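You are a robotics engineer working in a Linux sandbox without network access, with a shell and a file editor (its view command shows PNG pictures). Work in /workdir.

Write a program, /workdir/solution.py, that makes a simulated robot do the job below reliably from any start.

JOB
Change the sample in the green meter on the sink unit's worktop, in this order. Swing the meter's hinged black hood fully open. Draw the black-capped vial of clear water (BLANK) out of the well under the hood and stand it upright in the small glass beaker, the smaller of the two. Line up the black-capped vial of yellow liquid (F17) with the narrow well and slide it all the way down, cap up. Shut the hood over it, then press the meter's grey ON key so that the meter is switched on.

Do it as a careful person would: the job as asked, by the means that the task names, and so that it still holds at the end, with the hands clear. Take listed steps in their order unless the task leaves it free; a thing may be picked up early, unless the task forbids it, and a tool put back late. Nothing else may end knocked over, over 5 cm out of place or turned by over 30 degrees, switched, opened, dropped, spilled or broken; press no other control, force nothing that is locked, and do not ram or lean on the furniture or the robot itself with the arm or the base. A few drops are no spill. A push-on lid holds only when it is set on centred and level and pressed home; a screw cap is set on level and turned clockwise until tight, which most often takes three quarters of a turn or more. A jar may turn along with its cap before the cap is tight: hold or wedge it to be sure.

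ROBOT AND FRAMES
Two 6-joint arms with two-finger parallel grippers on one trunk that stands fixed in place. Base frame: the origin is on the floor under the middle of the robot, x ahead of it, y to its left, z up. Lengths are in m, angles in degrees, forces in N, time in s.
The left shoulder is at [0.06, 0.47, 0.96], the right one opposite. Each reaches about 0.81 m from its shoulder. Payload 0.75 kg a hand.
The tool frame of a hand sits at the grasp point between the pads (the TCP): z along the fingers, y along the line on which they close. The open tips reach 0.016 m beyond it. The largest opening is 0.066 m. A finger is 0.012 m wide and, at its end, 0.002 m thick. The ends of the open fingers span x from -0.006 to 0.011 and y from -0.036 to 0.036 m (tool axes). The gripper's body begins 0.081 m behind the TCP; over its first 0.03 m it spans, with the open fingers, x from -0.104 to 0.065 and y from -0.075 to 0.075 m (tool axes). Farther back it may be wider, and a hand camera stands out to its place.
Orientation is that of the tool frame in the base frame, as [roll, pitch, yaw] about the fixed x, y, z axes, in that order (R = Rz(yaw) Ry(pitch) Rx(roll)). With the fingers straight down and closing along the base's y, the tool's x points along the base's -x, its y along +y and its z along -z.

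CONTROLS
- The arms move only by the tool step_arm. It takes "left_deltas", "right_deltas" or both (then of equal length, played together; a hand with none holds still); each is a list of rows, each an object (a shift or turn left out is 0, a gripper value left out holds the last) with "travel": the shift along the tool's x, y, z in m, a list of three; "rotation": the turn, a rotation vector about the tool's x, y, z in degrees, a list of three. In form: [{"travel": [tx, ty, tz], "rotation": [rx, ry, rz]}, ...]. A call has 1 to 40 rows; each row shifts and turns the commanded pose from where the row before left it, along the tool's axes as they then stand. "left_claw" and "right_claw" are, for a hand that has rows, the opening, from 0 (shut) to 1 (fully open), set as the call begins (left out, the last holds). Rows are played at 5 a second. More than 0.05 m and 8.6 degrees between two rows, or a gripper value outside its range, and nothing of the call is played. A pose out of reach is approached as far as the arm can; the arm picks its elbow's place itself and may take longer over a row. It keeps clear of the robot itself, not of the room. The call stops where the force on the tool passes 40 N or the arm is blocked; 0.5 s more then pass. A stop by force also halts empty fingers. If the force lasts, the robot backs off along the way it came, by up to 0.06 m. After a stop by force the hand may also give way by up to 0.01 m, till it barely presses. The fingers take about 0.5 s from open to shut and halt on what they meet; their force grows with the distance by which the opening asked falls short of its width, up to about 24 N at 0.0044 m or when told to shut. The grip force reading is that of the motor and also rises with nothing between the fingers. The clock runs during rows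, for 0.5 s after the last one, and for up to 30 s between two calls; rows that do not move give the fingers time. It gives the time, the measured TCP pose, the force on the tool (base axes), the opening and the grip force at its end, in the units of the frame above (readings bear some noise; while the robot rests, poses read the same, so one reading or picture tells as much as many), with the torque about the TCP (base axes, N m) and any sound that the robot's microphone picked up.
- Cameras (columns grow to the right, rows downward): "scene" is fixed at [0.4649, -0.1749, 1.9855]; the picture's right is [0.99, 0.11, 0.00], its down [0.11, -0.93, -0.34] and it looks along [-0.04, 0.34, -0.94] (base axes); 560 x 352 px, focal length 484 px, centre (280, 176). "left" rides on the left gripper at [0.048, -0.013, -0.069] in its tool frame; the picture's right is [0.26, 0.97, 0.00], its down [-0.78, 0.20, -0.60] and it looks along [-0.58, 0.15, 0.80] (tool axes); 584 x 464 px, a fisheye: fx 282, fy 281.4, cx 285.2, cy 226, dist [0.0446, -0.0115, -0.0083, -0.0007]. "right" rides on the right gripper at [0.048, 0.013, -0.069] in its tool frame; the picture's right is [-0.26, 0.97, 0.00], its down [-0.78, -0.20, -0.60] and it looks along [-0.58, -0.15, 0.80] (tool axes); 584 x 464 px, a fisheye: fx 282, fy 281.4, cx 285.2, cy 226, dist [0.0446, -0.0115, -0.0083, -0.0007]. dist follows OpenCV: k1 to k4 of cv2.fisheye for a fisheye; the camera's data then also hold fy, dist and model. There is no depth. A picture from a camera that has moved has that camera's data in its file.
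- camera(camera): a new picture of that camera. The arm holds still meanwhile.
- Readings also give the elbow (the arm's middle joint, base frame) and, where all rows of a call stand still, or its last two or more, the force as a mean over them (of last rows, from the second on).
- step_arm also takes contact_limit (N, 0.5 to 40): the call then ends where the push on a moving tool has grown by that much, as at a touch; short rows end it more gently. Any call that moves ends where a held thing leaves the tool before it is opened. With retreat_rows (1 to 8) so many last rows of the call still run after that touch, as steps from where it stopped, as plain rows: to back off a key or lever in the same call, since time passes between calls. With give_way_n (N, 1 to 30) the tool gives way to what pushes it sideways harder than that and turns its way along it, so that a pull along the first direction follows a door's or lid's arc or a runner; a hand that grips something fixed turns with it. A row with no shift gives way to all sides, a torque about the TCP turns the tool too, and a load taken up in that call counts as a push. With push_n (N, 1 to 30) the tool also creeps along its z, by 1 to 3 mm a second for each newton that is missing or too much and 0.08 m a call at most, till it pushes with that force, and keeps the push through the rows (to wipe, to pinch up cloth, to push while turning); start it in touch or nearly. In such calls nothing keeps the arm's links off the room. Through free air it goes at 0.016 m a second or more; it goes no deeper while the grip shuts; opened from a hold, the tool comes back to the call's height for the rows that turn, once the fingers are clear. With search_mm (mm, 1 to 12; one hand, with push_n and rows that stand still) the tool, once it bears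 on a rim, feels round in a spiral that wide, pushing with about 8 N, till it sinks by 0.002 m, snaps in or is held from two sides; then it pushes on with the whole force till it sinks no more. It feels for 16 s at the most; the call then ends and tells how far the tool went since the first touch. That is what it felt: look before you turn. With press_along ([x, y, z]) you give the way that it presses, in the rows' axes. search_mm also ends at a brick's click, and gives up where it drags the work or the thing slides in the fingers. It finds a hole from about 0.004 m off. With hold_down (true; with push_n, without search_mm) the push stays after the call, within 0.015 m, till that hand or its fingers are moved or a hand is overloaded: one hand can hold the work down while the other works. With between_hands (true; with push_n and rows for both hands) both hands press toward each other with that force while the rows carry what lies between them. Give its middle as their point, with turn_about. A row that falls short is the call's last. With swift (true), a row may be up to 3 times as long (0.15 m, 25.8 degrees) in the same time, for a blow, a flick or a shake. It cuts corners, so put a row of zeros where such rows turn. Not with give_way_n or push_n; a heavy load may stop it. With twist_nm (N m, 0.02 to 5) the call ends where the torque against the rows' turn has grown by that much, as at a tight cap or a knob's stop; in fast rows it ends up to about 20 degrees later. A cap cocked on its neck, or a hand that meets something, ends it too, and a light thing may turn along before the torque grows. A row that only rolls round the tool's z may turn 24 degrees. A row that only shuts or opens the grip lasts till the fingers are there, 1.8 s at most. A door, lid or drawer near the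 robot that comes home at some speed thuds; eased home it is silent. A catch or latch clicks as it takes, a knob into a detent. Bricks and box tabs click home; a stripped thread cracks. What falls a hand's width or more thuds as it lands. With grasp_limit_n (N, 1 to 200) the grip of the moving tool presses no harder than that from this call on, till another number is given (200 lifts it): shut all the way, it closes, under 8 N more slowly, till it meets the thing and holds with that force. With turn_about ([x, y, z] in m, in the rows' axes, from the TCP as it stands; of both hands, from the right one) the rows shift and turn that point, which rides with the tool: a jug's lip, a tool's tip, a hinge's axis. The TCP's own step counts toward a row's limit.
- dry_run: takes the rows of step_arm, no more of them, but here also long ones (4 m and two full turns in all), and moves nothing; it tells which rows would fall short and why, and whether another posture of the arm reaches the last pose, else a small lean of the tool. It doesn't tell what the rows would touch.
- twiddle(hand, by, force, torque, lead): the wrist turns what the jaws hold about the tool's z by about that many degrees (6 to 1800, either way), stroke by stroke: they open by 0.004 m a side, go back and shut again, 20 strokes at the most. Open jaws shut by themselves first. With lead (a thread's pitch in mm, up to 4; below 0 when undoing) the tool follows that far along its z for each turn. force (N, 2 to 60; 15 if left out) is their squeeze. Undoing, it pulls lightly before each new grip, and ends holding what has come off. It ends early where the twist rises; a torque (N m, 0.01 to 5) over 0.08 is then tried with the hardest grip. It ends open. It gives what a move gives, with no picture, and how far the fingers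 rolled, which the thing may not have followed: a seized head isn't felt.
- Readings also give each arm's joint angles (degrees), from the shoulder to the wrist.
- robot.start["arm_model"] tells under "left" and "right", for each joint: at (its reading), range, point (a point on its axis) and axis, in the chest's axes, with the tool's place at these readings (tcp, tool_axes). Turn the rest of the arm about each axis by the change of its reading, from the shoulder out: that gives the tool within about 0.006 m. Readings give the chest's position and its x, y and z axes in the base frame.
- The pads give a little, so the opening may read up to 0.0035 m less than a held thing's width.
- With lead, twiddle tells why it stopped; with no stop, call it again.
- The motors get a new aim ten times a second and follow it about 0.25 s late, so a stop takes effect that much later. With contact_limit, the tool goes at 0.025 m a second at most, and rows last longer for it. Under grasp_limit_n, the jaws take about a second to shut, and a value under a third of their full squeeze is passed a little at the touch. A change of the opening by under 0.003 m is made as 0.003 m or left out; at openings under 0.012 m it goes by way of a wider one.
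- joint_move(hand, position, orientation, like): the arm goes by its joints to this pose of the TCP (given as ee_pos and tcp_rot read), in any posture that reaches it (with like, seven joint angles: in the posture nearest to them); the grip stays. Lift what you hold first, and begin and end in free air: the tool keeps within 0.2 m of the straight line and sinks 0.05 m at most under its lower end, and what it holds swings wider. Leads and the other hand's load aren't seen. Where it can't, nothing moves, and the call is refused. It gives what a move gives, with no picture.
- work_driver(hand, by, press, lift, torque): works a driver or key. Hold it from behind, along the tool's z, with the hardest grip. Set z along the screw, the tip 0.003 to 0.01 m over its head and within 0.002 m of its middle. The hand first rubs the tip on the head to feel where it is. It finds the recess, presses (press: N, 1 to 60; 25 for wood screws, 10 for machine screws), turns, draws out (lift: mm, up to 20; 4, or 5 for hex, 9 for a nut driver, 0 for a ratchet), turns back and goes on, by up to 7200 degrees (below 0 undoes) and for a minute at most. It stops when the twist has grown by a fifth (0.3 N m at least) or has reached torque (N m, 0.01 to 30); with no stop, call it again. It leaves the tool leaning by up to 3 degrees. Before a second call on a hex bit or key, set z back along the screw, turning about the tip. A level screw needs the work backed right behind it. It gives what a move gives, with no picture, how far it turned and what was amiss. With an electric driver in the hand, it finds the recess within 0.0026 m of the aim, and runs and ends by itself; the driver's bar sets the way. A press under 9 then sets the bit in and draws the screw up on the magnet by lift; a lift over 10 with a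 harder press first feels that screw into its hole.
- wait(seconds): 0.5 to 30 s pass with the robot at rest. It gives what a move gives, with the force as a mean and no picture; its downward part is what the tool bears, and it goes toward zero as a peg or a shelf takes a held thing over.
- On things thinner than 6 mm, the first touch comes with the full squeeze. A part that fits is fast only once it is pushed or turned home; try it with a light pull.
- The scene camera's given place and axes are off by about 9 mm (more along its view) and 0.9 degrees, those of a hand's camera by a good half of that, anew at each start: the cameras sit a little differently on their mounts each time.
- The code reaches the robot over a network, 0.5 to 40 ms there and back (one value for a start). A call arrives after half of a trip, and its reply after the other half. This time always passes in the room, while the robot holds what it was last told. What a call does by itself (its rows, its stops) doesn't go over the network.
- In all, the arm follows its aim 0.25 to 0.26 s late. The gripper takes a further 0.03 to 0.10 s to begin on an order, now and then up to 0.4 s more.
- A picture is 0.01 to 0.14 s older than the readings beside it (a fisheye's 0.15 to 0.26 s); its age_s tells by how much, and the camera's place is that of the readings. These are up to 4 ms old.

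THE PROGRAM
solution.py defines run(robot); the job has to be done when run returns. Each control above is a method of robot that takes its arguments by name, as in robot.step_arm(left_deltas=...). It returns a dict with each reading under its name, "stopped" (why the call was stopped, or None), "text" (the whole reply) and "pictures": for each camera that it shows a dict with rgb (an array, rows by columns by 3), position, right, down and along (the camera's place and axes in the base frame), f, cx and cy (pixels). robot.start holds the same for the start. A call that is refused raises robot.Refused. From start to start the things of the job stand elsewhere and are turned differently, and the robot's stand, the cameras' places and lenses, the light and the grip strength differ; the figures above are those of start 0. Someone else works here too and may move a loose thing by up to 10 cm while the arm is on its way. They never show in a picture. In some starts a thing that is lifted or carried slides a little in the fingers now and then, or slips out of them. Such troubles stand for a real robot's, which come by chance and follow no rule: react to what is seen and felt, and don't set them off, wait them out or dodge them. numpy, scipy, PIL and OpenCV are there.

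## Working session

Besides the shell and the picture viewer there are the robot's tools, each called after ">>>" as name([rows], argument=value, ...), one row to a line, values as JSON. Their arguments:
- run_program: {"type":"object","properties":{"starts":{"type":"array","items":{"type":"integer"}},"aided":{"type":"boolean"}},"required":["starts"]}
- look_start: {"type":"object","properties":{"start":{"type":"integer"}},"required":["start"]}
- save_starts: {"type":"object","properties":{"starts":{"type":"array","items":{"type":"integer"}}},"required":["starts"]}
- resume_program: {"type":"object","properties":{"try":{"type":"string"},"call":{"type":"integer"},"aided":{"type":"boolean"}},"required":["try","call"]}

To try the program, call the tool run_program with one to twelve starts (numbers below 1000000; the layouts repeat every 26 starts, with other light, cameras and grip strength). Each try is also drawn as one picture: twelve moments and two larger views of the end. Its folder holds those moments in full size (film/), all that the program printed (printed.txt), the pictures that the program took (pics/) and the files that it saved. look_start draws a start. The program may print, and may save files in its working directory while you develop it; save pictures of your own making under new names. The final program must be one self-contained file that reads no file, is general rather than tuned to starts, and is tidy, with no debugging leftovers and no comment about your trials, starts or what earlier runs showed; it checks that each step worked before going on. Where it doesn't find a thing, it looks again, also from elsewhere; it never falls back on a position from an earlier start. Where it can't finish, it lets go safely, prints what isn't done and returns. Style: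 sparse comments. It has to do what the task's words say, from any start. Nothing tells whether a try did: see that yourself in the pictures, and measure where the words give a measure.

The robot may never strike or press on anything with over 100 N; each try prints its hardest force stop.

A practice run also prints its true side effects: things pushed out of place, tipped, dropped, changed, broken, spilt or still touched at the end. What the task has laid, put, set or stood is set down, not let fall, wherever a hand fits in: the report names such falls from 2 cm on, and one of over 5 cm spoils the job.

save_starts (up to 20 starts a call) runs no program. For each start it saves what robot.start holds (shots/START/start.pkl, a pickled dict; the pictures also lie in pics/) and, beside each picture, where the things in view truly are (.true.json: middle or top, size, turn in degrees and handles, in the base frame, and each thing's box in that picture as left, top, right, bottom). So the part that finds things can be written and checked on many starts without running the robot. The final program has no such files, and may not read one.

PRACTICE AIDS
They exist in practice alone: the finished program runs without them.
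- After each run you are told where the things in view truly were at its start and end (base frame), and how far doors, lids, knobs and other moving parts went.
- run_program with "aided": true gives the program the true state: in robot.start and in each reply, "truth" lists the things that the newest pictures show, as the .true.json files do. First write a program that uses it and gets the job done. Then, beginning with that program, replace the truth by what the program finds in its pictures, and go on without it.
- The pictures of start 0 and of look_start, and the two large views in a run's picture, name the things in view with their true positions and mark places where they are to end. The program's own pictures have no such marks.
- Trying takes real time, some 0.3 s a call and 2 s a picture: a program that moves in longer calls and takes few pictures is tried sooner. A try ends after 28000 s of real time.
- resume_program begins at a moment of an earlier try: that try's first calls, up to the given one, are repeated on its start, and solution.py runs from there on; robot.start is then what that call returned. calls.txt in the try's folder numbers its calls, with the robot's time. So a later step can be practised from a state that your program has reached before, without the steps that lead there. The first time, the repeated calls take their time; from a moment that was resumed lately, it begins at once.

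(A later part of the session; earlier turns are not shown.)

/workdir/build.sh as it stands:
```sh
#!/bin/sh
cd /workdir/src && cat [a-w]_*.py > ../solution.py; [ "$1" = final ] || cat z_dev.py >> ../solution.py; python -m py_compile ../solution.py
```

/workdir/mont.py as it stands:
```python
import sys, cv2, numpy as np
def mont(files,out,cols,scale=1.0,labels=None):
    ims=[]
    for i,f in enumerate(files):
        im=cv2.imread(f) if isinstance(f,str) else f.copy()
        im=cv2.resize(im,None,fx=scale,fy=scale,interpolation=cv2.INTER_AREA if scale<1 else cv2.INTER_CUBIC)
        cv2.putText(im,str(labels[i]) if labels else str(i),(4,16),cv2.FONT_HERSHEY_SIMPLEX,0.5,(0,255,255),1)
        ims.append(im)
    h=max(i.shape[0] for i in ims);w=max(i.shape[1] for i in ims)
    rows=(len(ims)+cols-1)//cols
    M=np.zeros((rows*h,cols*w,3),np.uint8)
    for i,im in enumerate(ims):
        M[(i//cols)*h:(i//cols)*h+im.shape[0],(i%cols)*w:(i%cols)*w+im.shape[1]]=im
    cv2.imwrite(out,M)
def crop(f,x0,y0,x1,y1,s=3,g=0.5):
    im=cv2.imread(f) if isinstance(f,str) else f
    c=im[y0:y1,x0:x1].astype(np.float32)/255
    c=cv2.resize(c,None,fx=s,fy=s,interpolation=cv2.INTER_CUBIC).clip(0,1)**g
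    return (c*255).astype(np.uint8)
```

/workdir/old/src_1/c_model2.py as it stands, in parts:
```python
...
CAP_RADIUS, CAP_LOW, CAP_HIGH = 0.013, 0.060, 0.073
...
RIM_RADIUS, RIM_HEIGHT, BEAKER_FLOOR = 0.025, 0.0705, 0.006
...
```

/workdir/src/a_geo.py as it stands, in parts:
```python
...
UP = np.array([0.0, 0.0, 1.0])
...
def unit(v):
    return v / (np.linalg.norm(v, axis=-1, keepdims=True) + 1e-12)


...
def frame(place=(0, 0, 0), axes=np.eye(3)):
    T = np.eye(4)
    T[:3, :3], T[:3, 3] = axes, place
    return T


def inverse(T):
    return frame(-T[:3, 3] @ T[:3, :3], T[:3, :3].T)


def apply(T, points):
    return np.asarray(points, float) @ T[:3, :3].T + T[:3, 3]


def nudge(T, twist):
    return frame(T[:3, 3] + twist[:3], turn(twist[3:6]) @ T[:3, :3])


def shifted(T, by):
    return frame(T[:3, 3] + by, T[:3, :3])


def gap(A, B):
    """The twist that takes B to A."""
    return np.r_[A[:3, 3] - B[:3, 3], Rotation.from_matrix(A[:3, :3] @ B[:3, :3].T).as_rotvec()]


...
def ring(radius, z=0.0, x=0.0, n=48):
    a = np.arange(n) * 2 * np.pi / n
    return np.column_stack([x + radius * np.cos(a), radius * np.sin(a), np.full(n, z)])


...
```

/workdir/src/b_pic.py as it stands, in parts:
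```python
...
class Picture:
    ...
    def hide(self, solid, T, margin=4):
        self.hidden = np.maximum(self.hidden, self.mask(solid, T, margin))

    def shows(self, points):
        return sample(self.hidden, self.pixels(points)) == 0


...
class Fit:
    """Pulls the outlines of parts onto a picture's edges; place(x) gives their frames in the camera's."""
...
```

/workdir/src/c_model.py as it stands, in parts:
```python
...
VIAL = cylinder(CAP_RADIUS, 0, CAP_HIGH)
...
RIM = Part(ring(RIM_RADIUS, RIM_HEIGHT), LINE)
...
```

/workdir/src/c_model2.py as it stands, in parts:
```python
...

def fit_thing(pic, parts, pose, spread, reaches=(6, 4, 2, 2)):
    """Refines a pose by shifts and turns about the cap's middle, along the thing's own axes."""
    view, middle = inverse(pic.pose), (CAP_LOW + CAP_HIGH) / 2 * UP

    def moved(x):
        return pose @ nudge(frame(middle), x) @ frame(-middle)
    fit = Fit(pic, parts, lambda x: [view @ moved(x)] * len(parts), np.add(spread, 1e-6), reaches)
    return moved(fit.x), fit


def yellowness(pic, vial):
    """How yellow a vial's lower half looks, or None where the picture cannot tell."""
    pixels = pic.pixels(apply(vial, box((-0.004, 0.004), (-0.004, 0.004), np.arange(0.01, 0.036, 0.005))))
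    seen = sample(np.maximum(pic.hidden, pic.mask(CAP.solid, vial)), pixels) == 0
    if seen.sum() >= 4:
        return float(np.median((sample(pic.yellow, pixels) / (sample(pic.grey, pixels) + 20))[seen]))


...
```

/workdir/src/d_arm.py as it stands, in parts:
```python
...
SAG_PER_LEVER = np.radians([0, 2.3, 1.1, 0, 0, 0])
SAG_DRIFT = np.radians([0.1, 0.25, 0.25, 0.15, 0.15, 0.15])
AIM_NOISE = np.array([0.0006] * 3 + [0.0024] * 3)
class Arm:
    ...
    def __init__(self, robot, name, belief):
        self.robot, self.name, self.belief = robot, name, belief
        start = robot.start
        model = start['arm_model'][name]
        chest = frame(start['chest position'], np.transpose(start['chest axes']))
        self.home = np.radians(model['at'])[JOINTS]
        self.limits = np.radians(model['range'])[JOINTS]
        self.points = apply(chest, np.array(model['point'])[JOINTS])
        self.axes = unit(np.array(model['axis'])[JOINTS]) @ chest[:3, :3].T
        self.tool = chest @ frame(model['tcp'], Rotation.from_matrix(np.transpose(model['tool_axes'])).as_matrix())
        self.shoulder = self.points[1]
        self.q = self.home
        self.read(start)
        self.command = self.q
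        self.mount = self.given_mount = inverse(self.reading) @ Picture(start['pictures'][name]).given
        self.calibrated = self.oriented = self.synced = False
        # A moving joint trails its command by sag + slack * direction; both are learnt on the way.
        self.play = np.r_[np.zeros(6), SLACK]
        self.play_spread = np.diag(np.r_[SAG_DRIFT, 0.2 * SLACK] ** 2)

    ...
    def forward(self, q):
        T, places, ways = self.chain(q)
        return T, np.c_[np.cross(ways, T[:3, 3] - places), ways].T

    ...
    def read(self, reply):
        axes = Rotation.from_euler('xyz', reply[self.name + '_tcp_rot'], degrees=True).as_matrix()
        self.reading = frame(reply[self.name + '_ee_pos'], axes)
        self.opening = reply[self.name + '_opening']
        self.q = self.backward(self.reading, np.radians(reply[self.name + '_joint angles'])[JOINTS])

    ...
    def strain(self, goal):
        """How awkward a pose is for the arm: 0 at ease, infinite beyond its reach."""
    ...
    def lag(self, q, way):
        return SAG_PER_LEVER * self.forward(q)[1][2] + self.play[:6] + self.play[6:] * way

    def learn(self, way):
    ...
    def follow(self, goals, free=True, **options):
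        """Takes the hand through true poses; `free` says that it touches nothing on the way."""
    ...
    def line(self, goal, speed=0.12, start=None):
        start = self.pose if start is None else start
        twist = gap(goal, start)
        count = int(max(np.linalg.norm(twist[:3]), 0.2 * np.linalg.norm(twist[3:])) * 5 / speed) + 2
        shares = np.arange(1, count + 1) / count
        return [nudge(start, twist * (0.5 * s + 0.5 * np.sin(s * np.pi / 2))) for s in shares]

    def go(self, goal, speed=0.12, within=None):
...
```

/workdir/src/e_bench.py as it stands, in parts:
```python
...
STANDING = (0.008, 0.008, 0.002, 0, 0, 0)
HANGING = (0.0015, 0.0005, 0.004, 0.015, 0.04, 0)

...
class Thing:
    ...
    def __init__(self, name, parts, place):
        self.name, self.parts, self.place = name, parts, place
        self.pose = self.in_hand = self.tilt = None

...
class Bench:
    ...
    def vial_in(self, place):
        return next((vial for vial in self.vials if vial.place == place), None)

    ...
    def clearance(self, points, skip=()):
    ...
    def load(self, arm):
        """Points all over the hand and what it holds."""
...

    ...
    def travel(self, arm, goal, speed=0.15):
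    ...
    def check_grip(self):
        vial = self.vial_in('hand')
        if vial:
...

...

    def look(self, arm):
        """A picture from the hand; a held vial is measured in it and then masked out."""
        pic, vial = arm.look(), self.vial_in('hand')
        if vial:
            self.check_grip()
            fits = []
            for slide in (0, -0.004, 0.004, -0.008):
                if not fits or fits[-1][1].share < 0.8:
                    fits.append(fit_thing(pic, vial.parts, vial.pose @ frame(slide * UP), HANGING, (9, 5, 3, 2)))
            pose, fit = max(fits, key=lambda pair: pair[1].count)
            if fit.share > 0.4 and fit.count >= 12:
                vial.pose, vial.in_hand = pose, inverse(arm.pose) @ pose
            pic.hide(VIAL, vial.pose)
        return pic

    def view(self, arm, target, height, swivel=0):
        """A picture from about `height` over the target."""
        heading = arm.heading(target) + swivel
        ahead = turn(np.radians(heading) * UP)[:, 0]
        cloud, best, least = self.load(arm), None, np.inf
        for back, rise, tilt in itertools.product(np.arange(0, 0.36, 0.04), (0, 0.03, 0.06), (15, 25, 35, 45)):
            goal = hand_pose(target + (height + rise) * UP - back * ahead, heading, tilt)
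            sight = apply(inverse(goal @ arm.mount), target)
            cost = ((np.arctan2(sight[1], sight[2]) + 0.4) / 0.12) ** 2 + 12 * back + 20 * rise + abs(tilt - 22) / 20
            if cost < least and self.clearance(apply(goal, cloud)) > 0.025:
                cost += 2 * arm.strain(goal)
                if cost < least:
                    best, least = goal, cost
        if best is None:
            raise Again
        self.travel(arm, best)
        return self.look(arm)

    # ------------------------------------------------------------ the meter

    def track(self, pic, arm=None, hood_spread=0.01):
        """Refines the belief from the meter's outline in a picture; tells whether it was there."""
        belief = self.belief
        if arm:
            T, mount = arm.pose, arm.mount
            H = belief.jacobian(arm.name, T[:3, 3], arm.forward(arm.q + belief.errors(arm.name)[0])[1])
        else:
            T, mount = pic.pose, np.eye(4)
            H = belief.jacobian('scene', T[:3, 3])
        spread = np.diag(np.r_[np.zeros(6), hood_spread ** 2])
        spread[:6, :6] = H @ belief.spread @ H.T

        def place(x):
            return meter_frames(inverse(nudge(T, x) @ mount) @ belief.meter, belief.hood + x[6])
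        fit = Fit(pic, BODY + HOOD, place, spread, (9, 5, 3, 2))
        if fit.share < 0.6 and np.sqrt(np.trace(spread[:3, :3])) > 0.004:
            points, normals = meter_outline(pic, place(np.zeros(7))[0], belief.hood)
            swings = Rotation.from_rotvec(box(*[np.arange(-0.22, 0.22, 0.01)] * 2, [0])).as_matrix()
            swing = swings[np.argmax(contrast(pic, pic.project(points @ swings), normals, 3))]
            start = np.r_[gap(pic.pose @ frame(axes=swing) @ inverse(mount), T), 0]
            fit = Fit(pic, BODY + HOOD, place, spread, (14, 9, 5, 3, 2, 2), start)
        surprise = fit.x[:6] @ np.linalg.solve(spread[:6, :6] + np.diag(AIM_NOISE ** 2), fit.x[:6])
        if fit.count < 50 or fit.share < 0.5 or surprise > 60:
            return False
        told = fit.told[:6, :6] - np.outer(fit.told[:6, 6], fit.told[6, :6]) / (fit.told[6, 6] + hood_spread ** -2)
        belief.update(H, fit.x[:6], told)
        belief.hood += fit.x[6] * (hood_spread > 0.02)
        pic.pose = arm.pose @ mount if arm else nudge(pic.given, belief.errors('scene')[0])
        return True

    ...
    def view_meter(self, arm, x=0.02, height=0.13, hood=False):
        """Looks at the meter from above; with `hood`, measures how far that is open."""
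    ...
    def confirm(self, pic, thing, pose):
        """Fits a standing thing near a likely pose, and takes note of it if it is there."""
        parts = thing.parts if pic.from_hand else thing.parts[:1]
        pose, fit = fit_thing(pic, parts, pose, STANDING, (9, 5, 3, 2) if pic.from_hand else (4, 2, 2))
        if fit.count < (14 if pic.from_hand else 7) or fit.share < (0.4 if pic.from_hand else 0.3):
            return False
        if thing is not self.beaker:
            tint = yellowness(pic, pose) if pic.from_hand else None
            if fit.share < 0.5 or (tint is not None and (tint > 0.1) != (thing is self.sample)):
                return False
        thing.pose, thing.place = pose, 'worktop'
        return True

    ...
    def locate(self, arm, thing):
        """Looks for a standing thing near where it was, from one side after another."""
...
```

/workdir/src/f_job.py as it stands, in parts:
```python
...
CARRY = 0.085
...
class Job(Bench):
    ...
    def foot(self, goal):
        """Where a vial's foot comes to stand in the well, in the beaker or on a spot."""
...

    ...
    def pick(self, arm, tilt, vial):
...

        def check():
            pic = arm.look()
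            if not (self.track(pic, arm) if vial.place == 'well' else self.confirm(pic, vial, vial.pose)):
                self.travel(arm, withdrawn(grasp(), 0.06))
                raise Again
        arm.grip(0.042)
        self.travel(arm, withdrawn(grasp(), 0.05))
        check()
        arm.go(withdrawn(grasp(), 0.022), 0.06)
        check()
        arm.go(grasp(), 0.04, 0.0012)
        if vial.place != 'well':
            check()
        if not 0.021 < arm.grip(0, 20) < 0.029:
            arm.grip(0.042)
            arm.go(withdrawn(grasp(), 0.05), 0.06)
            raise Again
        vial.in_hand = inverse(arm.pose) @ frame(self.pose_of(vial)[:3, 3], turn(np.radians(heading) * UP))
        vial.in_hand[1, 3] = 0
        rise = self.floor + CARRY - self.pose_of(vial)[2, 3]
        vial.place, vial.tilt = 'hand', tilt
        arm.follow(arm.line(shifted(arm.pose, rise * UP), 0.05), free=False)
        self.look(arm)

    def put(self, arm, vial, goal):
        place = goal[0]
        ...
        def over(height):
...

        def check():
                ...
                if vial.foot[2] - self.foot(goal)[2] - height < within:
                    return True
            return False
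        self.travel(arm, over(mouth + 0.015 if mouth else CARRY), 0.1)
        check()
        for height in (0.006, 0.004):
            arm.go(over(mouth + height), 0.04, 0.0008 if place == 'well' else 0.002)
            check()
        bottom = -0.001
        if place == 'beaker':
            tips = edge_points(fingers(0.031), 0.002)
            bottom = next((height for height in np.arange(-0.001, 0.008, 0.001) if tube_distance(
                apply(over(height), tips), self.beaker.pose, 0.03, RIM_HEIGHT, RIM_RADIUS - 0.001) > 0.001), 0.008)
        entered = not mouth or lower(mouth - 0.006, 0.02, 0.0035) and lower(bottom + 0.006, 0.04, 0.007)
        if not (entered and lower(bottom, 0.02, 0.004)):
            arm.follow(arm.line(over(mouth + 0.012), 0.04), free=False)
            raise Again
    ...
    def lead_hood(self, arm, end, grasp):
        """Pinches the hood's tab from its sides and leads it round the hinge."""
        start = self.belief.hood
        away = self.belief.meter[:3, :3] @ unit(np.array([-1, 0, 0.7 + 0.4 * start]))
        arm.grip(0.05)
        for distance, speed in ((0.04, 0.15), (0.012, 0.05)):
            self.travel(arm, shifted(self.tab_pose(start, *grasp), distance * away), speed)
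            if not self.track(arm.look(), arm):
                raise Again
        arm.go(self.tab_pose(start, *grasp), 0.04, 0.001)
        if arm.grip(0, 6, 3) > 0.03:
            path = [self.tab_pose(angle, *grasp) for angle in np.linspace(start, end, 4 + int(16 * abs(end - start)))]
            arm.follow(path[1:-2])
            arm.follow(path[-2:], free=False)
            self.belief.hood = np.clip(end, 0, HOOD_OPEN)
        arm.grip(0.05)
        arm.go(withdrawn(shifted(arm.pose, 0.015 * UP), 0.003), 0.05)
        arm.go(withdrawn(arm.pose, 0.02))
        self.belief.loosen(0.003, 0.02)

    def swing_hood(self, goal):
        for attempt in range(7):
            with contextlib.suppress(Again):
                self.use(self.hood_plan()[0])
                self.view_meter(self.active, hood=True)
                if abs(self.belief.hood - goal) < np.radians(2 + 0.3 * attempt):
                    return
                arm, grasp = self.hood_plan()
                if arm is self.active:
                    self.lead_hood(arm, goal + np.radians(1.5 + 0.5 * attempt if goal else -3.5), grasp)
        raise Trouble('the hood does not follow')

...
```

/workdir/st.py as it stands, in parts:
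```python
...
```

```bash
cd /workdir && python - <<'E'
def sub(f,a,b,n=1):
    s=open(f).read(); assert a in s,(f,a); open(f,'w').write(s.replace(a,b) if n==0 else s.replace(a,b,n))
def between(f,a,b,new):
    s=open(f).read(); i=s.index(a); j=s.index(b,i); open(f,'w').write(s[:i]+new+s[j:])
f='src/d_arm.py'
between(f,"SLACK = ","SAG_DRIFT","""SAG = np.radians([0, 0.38, 0, 0, -0.1, 0])
SAG_PER_LEVER = np.radians([0, 3.1, 1.1, 0, 0, 0])
SLACK = np.radians([0.14, -0.06, 0.42, 0.14, 0.22, 0.12])
SLACK_PER_LEVER = np.radians([0, 2.06, 0, 0, 0, 0])
""")
sub(f,"np.radians([0.1, 0.25, 0.25, 0.15, 0.15, 0.15])","np.radians([0.1, 0.18, 0.25, 0.15, 0.15, 0.15])")
sub(f,"np.r_[np.zeros(6), SLACK]","np.r_[SAG, SLACK]")
sub(f,"np.r_[SAG_DRIFT, 0.2 * SLACK]","np.r_[SAG_DRIFT, 0.4 * SAG_DRIFT]")
sub(f,"        return SAG_PER_LEVER * self.forward(q)[1][2] + self.play[:6] + self.play[6:] * way\n",
"""        lever = self.forward(q)[1][2]
        return self.play[:6] + SAG_PER_LEVER * lever + (self.play[6:] + SLACK_PER_LEVER * np.abs(lever)) * way
""")
f='src/e_bench.py'
sub(f,"HANGING = (0.0015,","HANGING = (0.001,")
sub(f,"self.pose = self.in_hand = self.tilt = None","self.pose = self.in_hand = self.seated = self.tilt = None")
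between(f,"    def look(self, arm):","    def view(self","""    def look(self, arm):
        \"\"\"A picture from the hand; a held vial is measured in it and then masked out.\"\"\"
        pic, vial = arm.look(), self.vial_in('hand')
        if vial:
            self.check_grip()
            self.measure_held(pic, arm, vial)
            pic.hide(VIAL, vial.pose)
        return pic

    def measure_held(self, pic, arm, vial):
        \"\"\"Starts from the last sure measurement, so that doubtful ones do not add up.\"\"\"
        seated, best = arm.pose @ vial.seated, None
        for swing, slide in itertools.product((0, 0.12, -0.12), (0, -0.004, 0.004, -0.008)):
            guess = about_cap(seated, [0, 0, slide, 0, swing, 0])
            pose, fit = fit_thing(pic, vial.parts, guess, HANGING, (9, 5, 3, 2))
            if best is None or fit.count > 1.15 * best[1].count + 3:
                best = pose, fit
            if best[1].share > 0.7:
                break
        pose, fit = best
        if fit.share > 0.4 and fit.count >= 12:
            vial.pose, vial.in_hand = pose, inverse(arm.pose) @ pose
            if fit.hits[0] > 0.85 * fit.sought[0] or np.linalg.norm(gap(pose, seated)[:3]) > 0.002:
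                vial.seated = vial.in_hand

    def vantage(self, arm, pose, target):
        \"\"\"A pose near the given one from which a held vial does not hide the target.\"\"\"
        if not self.vial_in('hand'):
            return pose
        pic, cloud, best, most = self.look(arm), self.load(arm), pose, 0
        ahead = unit(pose[:3, 2] * [1, 1, 0])
        room = min(0.015, 0.8 * self.clearance(apply(pose, cloud)))
        for back, side in itertools.product((0, 0.02, 0.04), np.arange(-0.1, 0.11, 0.02)):
            T = shifted(pose, side * np.cross(UP, ahead) - back * ahead)
            pic.pose = T @ arm.mount
            merit = pic.shows(target + ring(RIM_RADIUS)).mean() - 4 * np.hypot(back, side)
            if merit > most and np.isfinite(arm.strain(T)) and self.clearance(apply(T, cloud)) > room:
                best, most = T, merit
        return best

""")
sub(f,"        self.travel(arm, best)\n","        self.travel(arm, self.vantage(arm, best, target))\n")
sub(f,"fit.count < 50 or fit.share < 0.5 or surprise > 60","fit.count < 35 or fit.share < 0.45 or surprise > 60")
between(f,"        if fit.count < (14 if","        thing.pose, thing.place = pose, 'worktop'","""        if fit.count < (14 if pic.from_hand else 7) or fit.share < 0.4:
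            return False
        tint = yellowness(pic, pose) if pic.from_hand and thing is not self.beaker else None
        if tint is not None and (tint > 0.1) != (thing is self.sample):
            return False
""")
f='src/c_model2.py'
between(f,"def fit_thing","def yellowness","""def about_cap(pose, twist):
    \"\"\"A pose shifted along the thing's own axes and turned about its cap's middle.\"\"\"
    middle = (CAP_LOW + CAP_HIGH) / 2 * UP
    return pose @ nudge(frame(middle), np.asarray(twist)) @ frame(-middle)


def fit_thing(pic, parts, pose, spread, reaches):
    view = inverse(pic.pose)
    fit = Fit(pic, parts, lambda x: [view @ about_cap(pose, x)] * len(parts), np.add(spread, 1e-6), reaches)
    return about_cap(pose, fit.x), fit


""")
f='src/f_job.py'
sub(f,"        vial.place, vial.tilt = 'hand', tilt\n","        vial.place, vial.seated, vial.tilt = 'hand', vial.in_hand, tilt\n")
between(f,"        def check():\n            pic = self.look(arm)","        bottom = -0.001","""        def check():
            if not self.track(self.look(arm), arm) and place == 'well':
                self.view_meter(arm)
                raise Again

        def lower(height, speed, within):
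            \"\"\"Straight down; tells whether the vial's foot has got that far.\"\"\"
            for more in (0, 0.004):
                arm.follow(arm.line(shifted(entry, (over(height - more)[2, 3] - entry[2, 3]) * UP), speed), free=False)
                self.look(arm)
                if vial.foot[2] - self.foot(goal)[2] - height < within:
                    return True
            return False
        if place == 'beaker':
            self.travel(arm, self.vantage(arm, over(mouth + 0.015), self.beaker.foot + RIM_HEIGHT * UP), 0.1)
            if not self.confirm(self.look(arm), self.beaker, self.beaker.pose):
                self.locate(arm, self.beaker)
                raise Again
        self.travel(arm, over(mouth + 0.015 if mouth else CARRY), 0.1)
        for height in (0.006, 0.004):
            check()
            arm.go(over(mouth + height), 0.04, 0.0008 if place == 'well' else 0.002)
        check()
        entry = over(mouth)
""")
sub(f,"""            arm.follow(path[1:-2])
            arm.follow(path[-2:], free=False)
""","""            arm.follow(path[1:-2])
            arm.follow(arm.line(path[-1], 0.01), free=False)
""")
sub(f,"np.radians(1.5 + 0.5 * attempt if goal else -3.5)","np.radians(2.5 + 0.5 * attempt) * (1 if goal else -1)")
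E
sed -n '/def put/,/def whereabouts/p' src/f_job.py; timeout 550 python t11.py 2>&1 | tail -8 | cut -c1-200
```

```text
    def put(self, arm, vial, goal):
        place = goal[0]
        heading = self.stance(arm, vial.tilt, self.foot(goal), vial)[1]
        if heading is None:
            raise Again
        axes, mouth = turn(np.radians(heading) * UP), MOUTHS[place]

        def over(height):
            return frame(self.foot(goal) + axes @ [0.003 * (place == 'beaker'), 0, height], axes) @ inverse(vial.in_hand)

        def check():
            if not self.track(self.look(arm), arm) and place == 'well':
                self.view_meter(arm)
                raise Again

        def lower(height, speed, within):
            """Straight down; tells whether the vial's foot has got that far."""
            for more in (0, 0.004):
                arm.follow(arm.line(shifted(entry, (over(height - more)[2, 3] - entry[2, 3]) * UP), speed), free=False)
                self.look(arm)
                if vial.foot[2] - self.foot(goal)[2] - height < within:
                    return True
            return False
        if place == 'beaker':
            self.travel(arm, self.vantage(arm, over(mouth + 0.015), self.beaker.foot + RIM_HEIGHT * UP), 0.1)
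            if not self.confirm(self.look(arm), self.beaker, self.beaker.pose):
                self.locate(arm, self.beaker)
                raise Again
        self.travel(arm, over(mouth + 0.015 if mouth else CARRY), 0.1)
        for height in (0.006, 0.004):
            check()
            arm.go(over(mouth + height), 0.04, 0.0008 if place == 'well' else 0.002)
        check()
        entry = over(mouth)
        bottom = -0.001
        if place == 'beaker':
            tips = edge_points(fingers(0.031), 0.002)
            bottom = next((height for height in np.arange(-0.001, 0.008, 0.001) if tube_distance(
                apply(over(height), tips), self.beaker.pose, 0.03, RIM_HEIGHT, RIM_RADIUS - 0.001) > 0.001), 0.008)
        entered = not mouth or lower(mouth - 0.006, 0.02, 0.0035) and lower(bottom + 0.006, 0.04, 0.007)
        if not (entered and lower(bottom, 0.02, 0.004)):
            arm.follow(arm.line(over(mouth + 0.012), 0.04), free=False)
            raise Again
        arm.grip(0.031 if place == 'beaker' else 0.038)
        vial.place = 'lost'
        arm.go(withdrawn(shifted(arm.pose, 0.018 * UP), 0.002), 0.04)
        arm.go(withdrawn(arm.pose, 0.025), 0.06)
        self.whereabouts(arm.look(), vial)

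    def whereabouts(self, pic, vial):
32 [True, True, False]
33 err [-1.14  0.18] [-0.33 -0.61] 
34 err [-0.65 -2.06] [-1.35 -1.87] 
35 err [-1.47  0.24] [-0.29 -0.55] 
36 err [-3.13  3.94] [-4.55 -1.46] 
37 err [ 0.33 -1.07] [-0.66 -1.81] 
38 err [ 3.67 -0.56] [1.34 0.63] 
39 err [-3.15  0.05] [-2.95 -0.47] 
```

```bash
cd /workdir && python - <<'E'
def sub(f,a,b,n=1):
    s=open(f).read(); assert a in s,(f,a); open(f,'w').write(s.replace(a,b) if n==0 else s.replace(a,b,n))
def between(f,a,b,new):
    s=open(f).read(); i=s.index(a); j=s.index(b,i); open(f,'w').write(s[:i]+new+s[j:])
f='src/e_bench.py'
sub(f,"        if fit.count < (14 if pic.from_hand else 7) or fit.share < 0.4:\n","""        count, share = (14, 0.4) if pic.from_hand else (7, 0.3 if thing is self.beaker else 0.5)
        if fit.count < count or fit.share < share:
""")
f='src/f_job.py'
between(f,"        def check():\n            if not self.track(self.look(arm)","        def lower(","""        def check():
            pic = self.look(arm)
            if place == 'well' and not self.track(pic, arm):
                self.view_meter(arm)
                raise Again
            if (place == 'beaker' and pic.shows(apply(self.beaker.pose, RIM.solid)).mean() > 0.35
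                    and not self.confirm(pic, self.beaker, self.beaker.pose)):
                self.locate(arm, self.beaker)
                raise Again

""")
between(f,"            if not self.confirm(self.look(arm), self.beaker","        self.travel(arm, over(mouth + 0.015 if","            check()\n")
E
./build.sh
```

```text
(no output)
```

>>> run_program(starts=[224])

```text
start 224: the program ran to its end; ended at 238 s after 155 calls; force stops 0; side effects: none; picture: runs/018_start224/film.png
truly, at the start (base frame, m): meter hood middle [0.518, 0.158, 0.99], turned to -0.0 degrees (shut 0.0, open 100.0); small beaker middle [0.577, -0.046, 0.946], turned 156.0 degrees; meter power key middle [0.385, 0.178, 0.963], slid to -0.0 (shut 0.0, open 0.002); meter read key middle [0.385, 0.138, 0.963], slid to -0.0 (shut 0.0, open 0.002); turbidity meter middle [0.467, 0.158, 0.936], turned 0.0 degrees; vial cap middle [0.5, 0.008, 0.977], turned 90.0 degrees; sponge middle [0.4, -0.2, 0.926]; top sink unit drawer middle [0.525, 0.178, 0.787], slid to 0.0 (shut 0.0, open 0.475)
truly, at the end (base frame, m): meter hood middle [0.518, 0.159, 0.99], turned to -0.0 degrees (shut 0.0, open 100.0); small beaker middle [0.577, -0.045, 0.946], turned 156.0 degrees; meter power key middle [0.386, 0.18, 0.963], slid to -0.0 (shut 0.0, open 0.002); sponge middle [0.4, -0.2, 0.926]; meter read key middle [0.385, 0.14, 0.963], slid to -0.0 (shut 0.0, open 0.002); turbidity meter middle [0.468, 0.159, 0.936], turned -1.0 degrees; tap spout middle [0.75, -0.552, 1.182], turned to 0.0 degrees (shut 0.0, open 60.0); dish cloth middle [0.534, 0.703, 0.851], its own corners [[0.665, 0.579, 0.851], [0.662, 0.817, 0.853], [0.419, 0.818, 0.851], [0.422, 0.581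, 0.852]], 100% lying open; waste jug middle [0.66, -0.193, 0.982], turned 100.0 degrees
truly, parts that move: meter hood turns from 0 (shut) to 100 (open) degrees: -0 at the start, -0 to 100 on the way, -0 at the end; meter power key slides from 0 (shut) to 2 (open) mm: -0 at the start, -0 to 2 on the way, -0 at the end; meter read key slides from 0 (shut) to 2 (open) mm: -0 at the start, -0 to -0 on the way, -0 at the end; top sink unit drawer slides from 0 (shut) to 475 (open) mm: 0 at the start, 0 to 0 on the way, 0 at the end; tap spout turns from 0 (shut) to 60 (open) degrees: 0 at the start, 0 to 0 on the way, 0 at the end; second sink unit drawer slides from 0 (shut) to 475 (open) mm: 0 at the start, 0 to 0 on the way, 0 at the end
```

```bash
cd /workdir && python st.py 018; ls runs/018_start224/film | head -20; cat > ends.py <<'E'
import sys,glob,cv2
from mont import mont
ims=[];names=[]
for d in sorted(sum((glob.glob(f'runs/{p}*') for p in sys.argv[1:]),[])):
    im=cv2.imread(d+'/film.png'); ims.append(im[600:1000,0:640]); names.append(d[5:])
mont(ims,'v/e.png',3,0.68,names)
E
python ends.py 018
```

```text
018_start224 l30B(z69.3,0.3,a0.4) r50B(z68.9,0.2,a0.2) l45F(z69.8,0.0,a0.2) | lead 2 press 1 | F 7  {"['heard: thud']"}
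00_0s.png
01_16s.png
02_39s.png
03_55s.png
04_71s.png
05_84s.png
06_111s.png
07_126s.png
08_140s.png
09_163s.png
10_206s.png
11_238s.png
```

View /workdir/v/e.png

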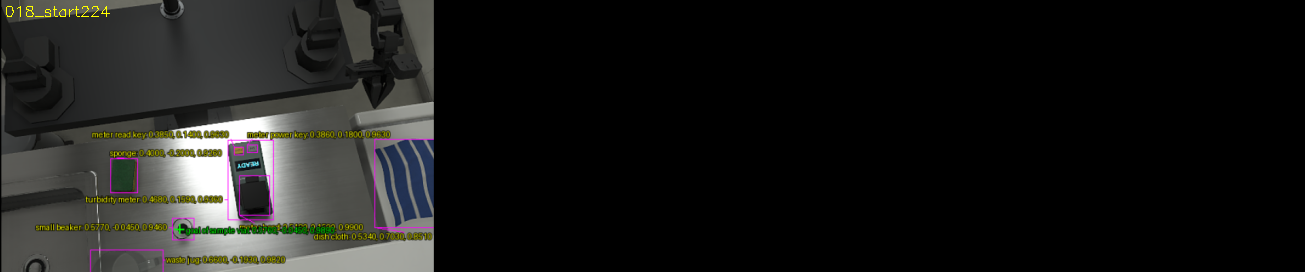

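```bash
cd /workdir && grep -B2 -A3 "thud" runs/018_start224/notes.txt | cut -c1-130; grep -A45 "put (right" runs/018_start224/notes.txt | grep -v "^ *pic" | cut -c1-130 | head -40
```

```text
    grip (0, 6, 3) 0.0358 4.2
    mv l 29 [ 470.   163.1 1022.5] miss [-0.1  -0.35  2.82 -0.18 -0.14 -0.15] F [8.7, -10.2, 1.4] op 0.0358 
      TEXT ['heard: thud']
    mv l 8 [ 465.9  163.2 1012.4] miss [-0.12 -0.52  0.37 -0.11  0.03  0.3 ] F [-1.5, -0.2, 8.4] op 0.0358 
    grip (0.05,) 0.0499 0.1
    mv l 3 [ 463.4  162.8 1029.8] miss [ 0.23 -1.5  -2.82  0.27  0.26  0.35] F [4.0, -1.9, -7.6] op 0.0499 
  > put (right, the BLANK vial, (beaker, None))  #74
      fit pic30 [28] [40] 0.70 x [  0.07  -0.07  -0.17   1.02 -21.     0.  ] err [ 0.6   0.17  0.22 11.3  11.17  0.  ]
      fit pic30 [13] [48] 0.27 x [-0.17 -0.19 -1.99  0.09 -8.64  0.  ] err [ 0.77  0.28  0.33 13.87 14.16  0.  ]
      fit pic30 [5] [36] 0.14 x [  0.09   0.09   0.65   4.56 -18.78   0.  ] err [ 1.    0.5   0.45 14.67 37.44  0.  ]
      fit pic30 [12] [49] 0.24 x [ -0.29   0.     1.51  -0.97 -49.46  -0.  ] err [ 0.79  0.29  0.35 14.09 15.3   0.  ]
      fit pic30 [16] [38] 0.42 x [  0.29  -0.09  -1.15   3.74 -39.1    0.  ] err [ 0.86  0.28  0.45 11.54 33.48  0.  ]
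      fit pic30 [14] [38] 0.37 x [ 0.61 -0.09  1.02  7.08 95.2  -0.  ] err [ 0.82  0.3   0.21 12.14  9.96  0.  ]
      fit pic30 [3] [35] 0.09 x [ 0.01  0.01  2.22  2.37 -8.68  0.  ] err [ 1.    0.5   0.51 14.85 39.35  0.  ]
      fit pic30 [5] [48] 0.10 x [-0.   -0.15 -0.45 -0.74  2.16  0.  ] err [ 0.83  0.29  0.54 14.75 39.24  0.  ]
      fit pic30 [28] [40] 0.70 x [ 0.45 -0.15 -0.34 -0.53 88.76 -0.  ] err [ 0.56  0.16  0.29 11.4  11.33  0.  ]
      fit pic30 [9] [49] 0.18 x [-0.01 -0.18 -2.71  0.42 30.94  0.  ] err [ 0.75  0.28  0.45 13.83 17.69  0.  ]
      fit pic30 [8] [37] 0.22 x [  0.01   0.1   -0.53   4.23 -14.49   0.  ] err [ 0.8   0.39  0.42 14.39 28.45  0.  ]
      fit pic30 [12] [50] 0.24 x [ 0.43 -0.13  1.14  0.74 35.74  0.  ] err [ 0.73  0.26  0.44 13.96 16.98  0.  ]
    in_hand [ 1.5  0.1 68.9] 48.9
    mv r 8 [ 521.4   -8.  1076. ] miss [ 0.39 -0.49 -1.55 -0.32  0.1   0.15] F [-14.9, -16.8, -7.9] op 0.0253 
      fit pic31 [40] [40] 1.00 x [ -0.36  -0.11  -0.01  -4.1  -18.47   0.  ] err [0.56 0.16 0.2  8.14 9.27 0.  ]
    in_hand [ 2.   0.1 68.7] 49.1
      fit pic31 [35] [59] 0.59 x [-1.65 -0.08  0.87  0.   -0.    0.  ] err [0.51 0.14 0.56 0.   0.   0.  ]
    confirm -> True small beaker worktop [573.2 -41.8 913.4]
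    mv r 5 [ 573.8  -41.2 1076.7] miss [ 0.44  0.32 -0.04  0.07 -0.    0.09] F [-16.2, -13.5, -7.1] op 0.0253 
      fit pic32 [40] [40] 1.00 x [ 0.   -0.01 -0.01 -1.58 -0.3  -0.  ] err [0.54 0.16 0.2  8.   9.1  0.  ]
    in_hand [ 2.   0.1 68.7] 49.1
    mv r 3 [ 573.8  -41.2 1067.7] miss [-0.09 -0.87  2.52 -0.11 -0.32  0.  ] F [23.4, 20.2, 6.9] op 0.0253 
      fit pic33 [40] [40] 1.00 x [-0.03  0.01  0.01 -0.23 -0.05 -0.  ] err [0.54 0.16 0.2  8.03 9.14 0.  ]
    in_hand [ 2.   0.1 68.7] 49.1
    mv r 2 [ 573.8  -41.2 1065.7] miss [-0.42 -0.19 -0.9   0.21  0.09  0.08] F [-6.3, -5.3, -1.0] op 0.0253 
      fit pic34 [40] [40] 1.00 x [-0.01 -0.01  0.    0.06  0.44 -0.  ] err [0.53 0.15 0.2  7.99 9.01 0.  ]
    in_hand [ 2.   0.1 68.7] 49.1
    mv r 4 [ 573.8  -41.2 1055.7] miss [ 0.14  0.1   3.17  0.18 -0.16 -0.01] F [19.1, 16.7, 4.9] op 0.0253 
      fit pic35 [40] [40] 1.00 x [-0.    0.02  0.    0.53 -0.14  0.  ] err [0.55 0.16 0.21 8.19 9.16 0.  ]
    in_hand [ 2.   0.1 68.7] 49.1
    mv r 9 [ 573.8  -41.2 1001. ] miss [ 0.82 -0.33  1.58  0.1  -0.1  -0.13] F [1.2, 1.5, 5.2] op 0.0253 
      fit pic36 [40] [40] 1.00 x [ 0.06 -0.04 -0.03 -1.54  0.26 -0.  ] err [0.54 0.16 0.2  8.08 9.07 0.  ]
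    in_hand [ 1.9  0.1 68.7] 49.1
    mv r 3 [573.8 -41.2 995.1] miss [ 0.54 -0.28  0.84  0.03 -0.03 -0.18] F [-1.6, 0.1, 2.7] op 0.0253 
      fit pic37 [40] [40] 1.00 x [-0.01 -0.    0.   -0.2  -0.54 -0.  ] err [0.54 0.16 0.2  8.   9.07 0.  ]
    in_hand [ 1.9  0.1 68.7] 49.1
    grip (0.031,) 0.0313 0.2
```

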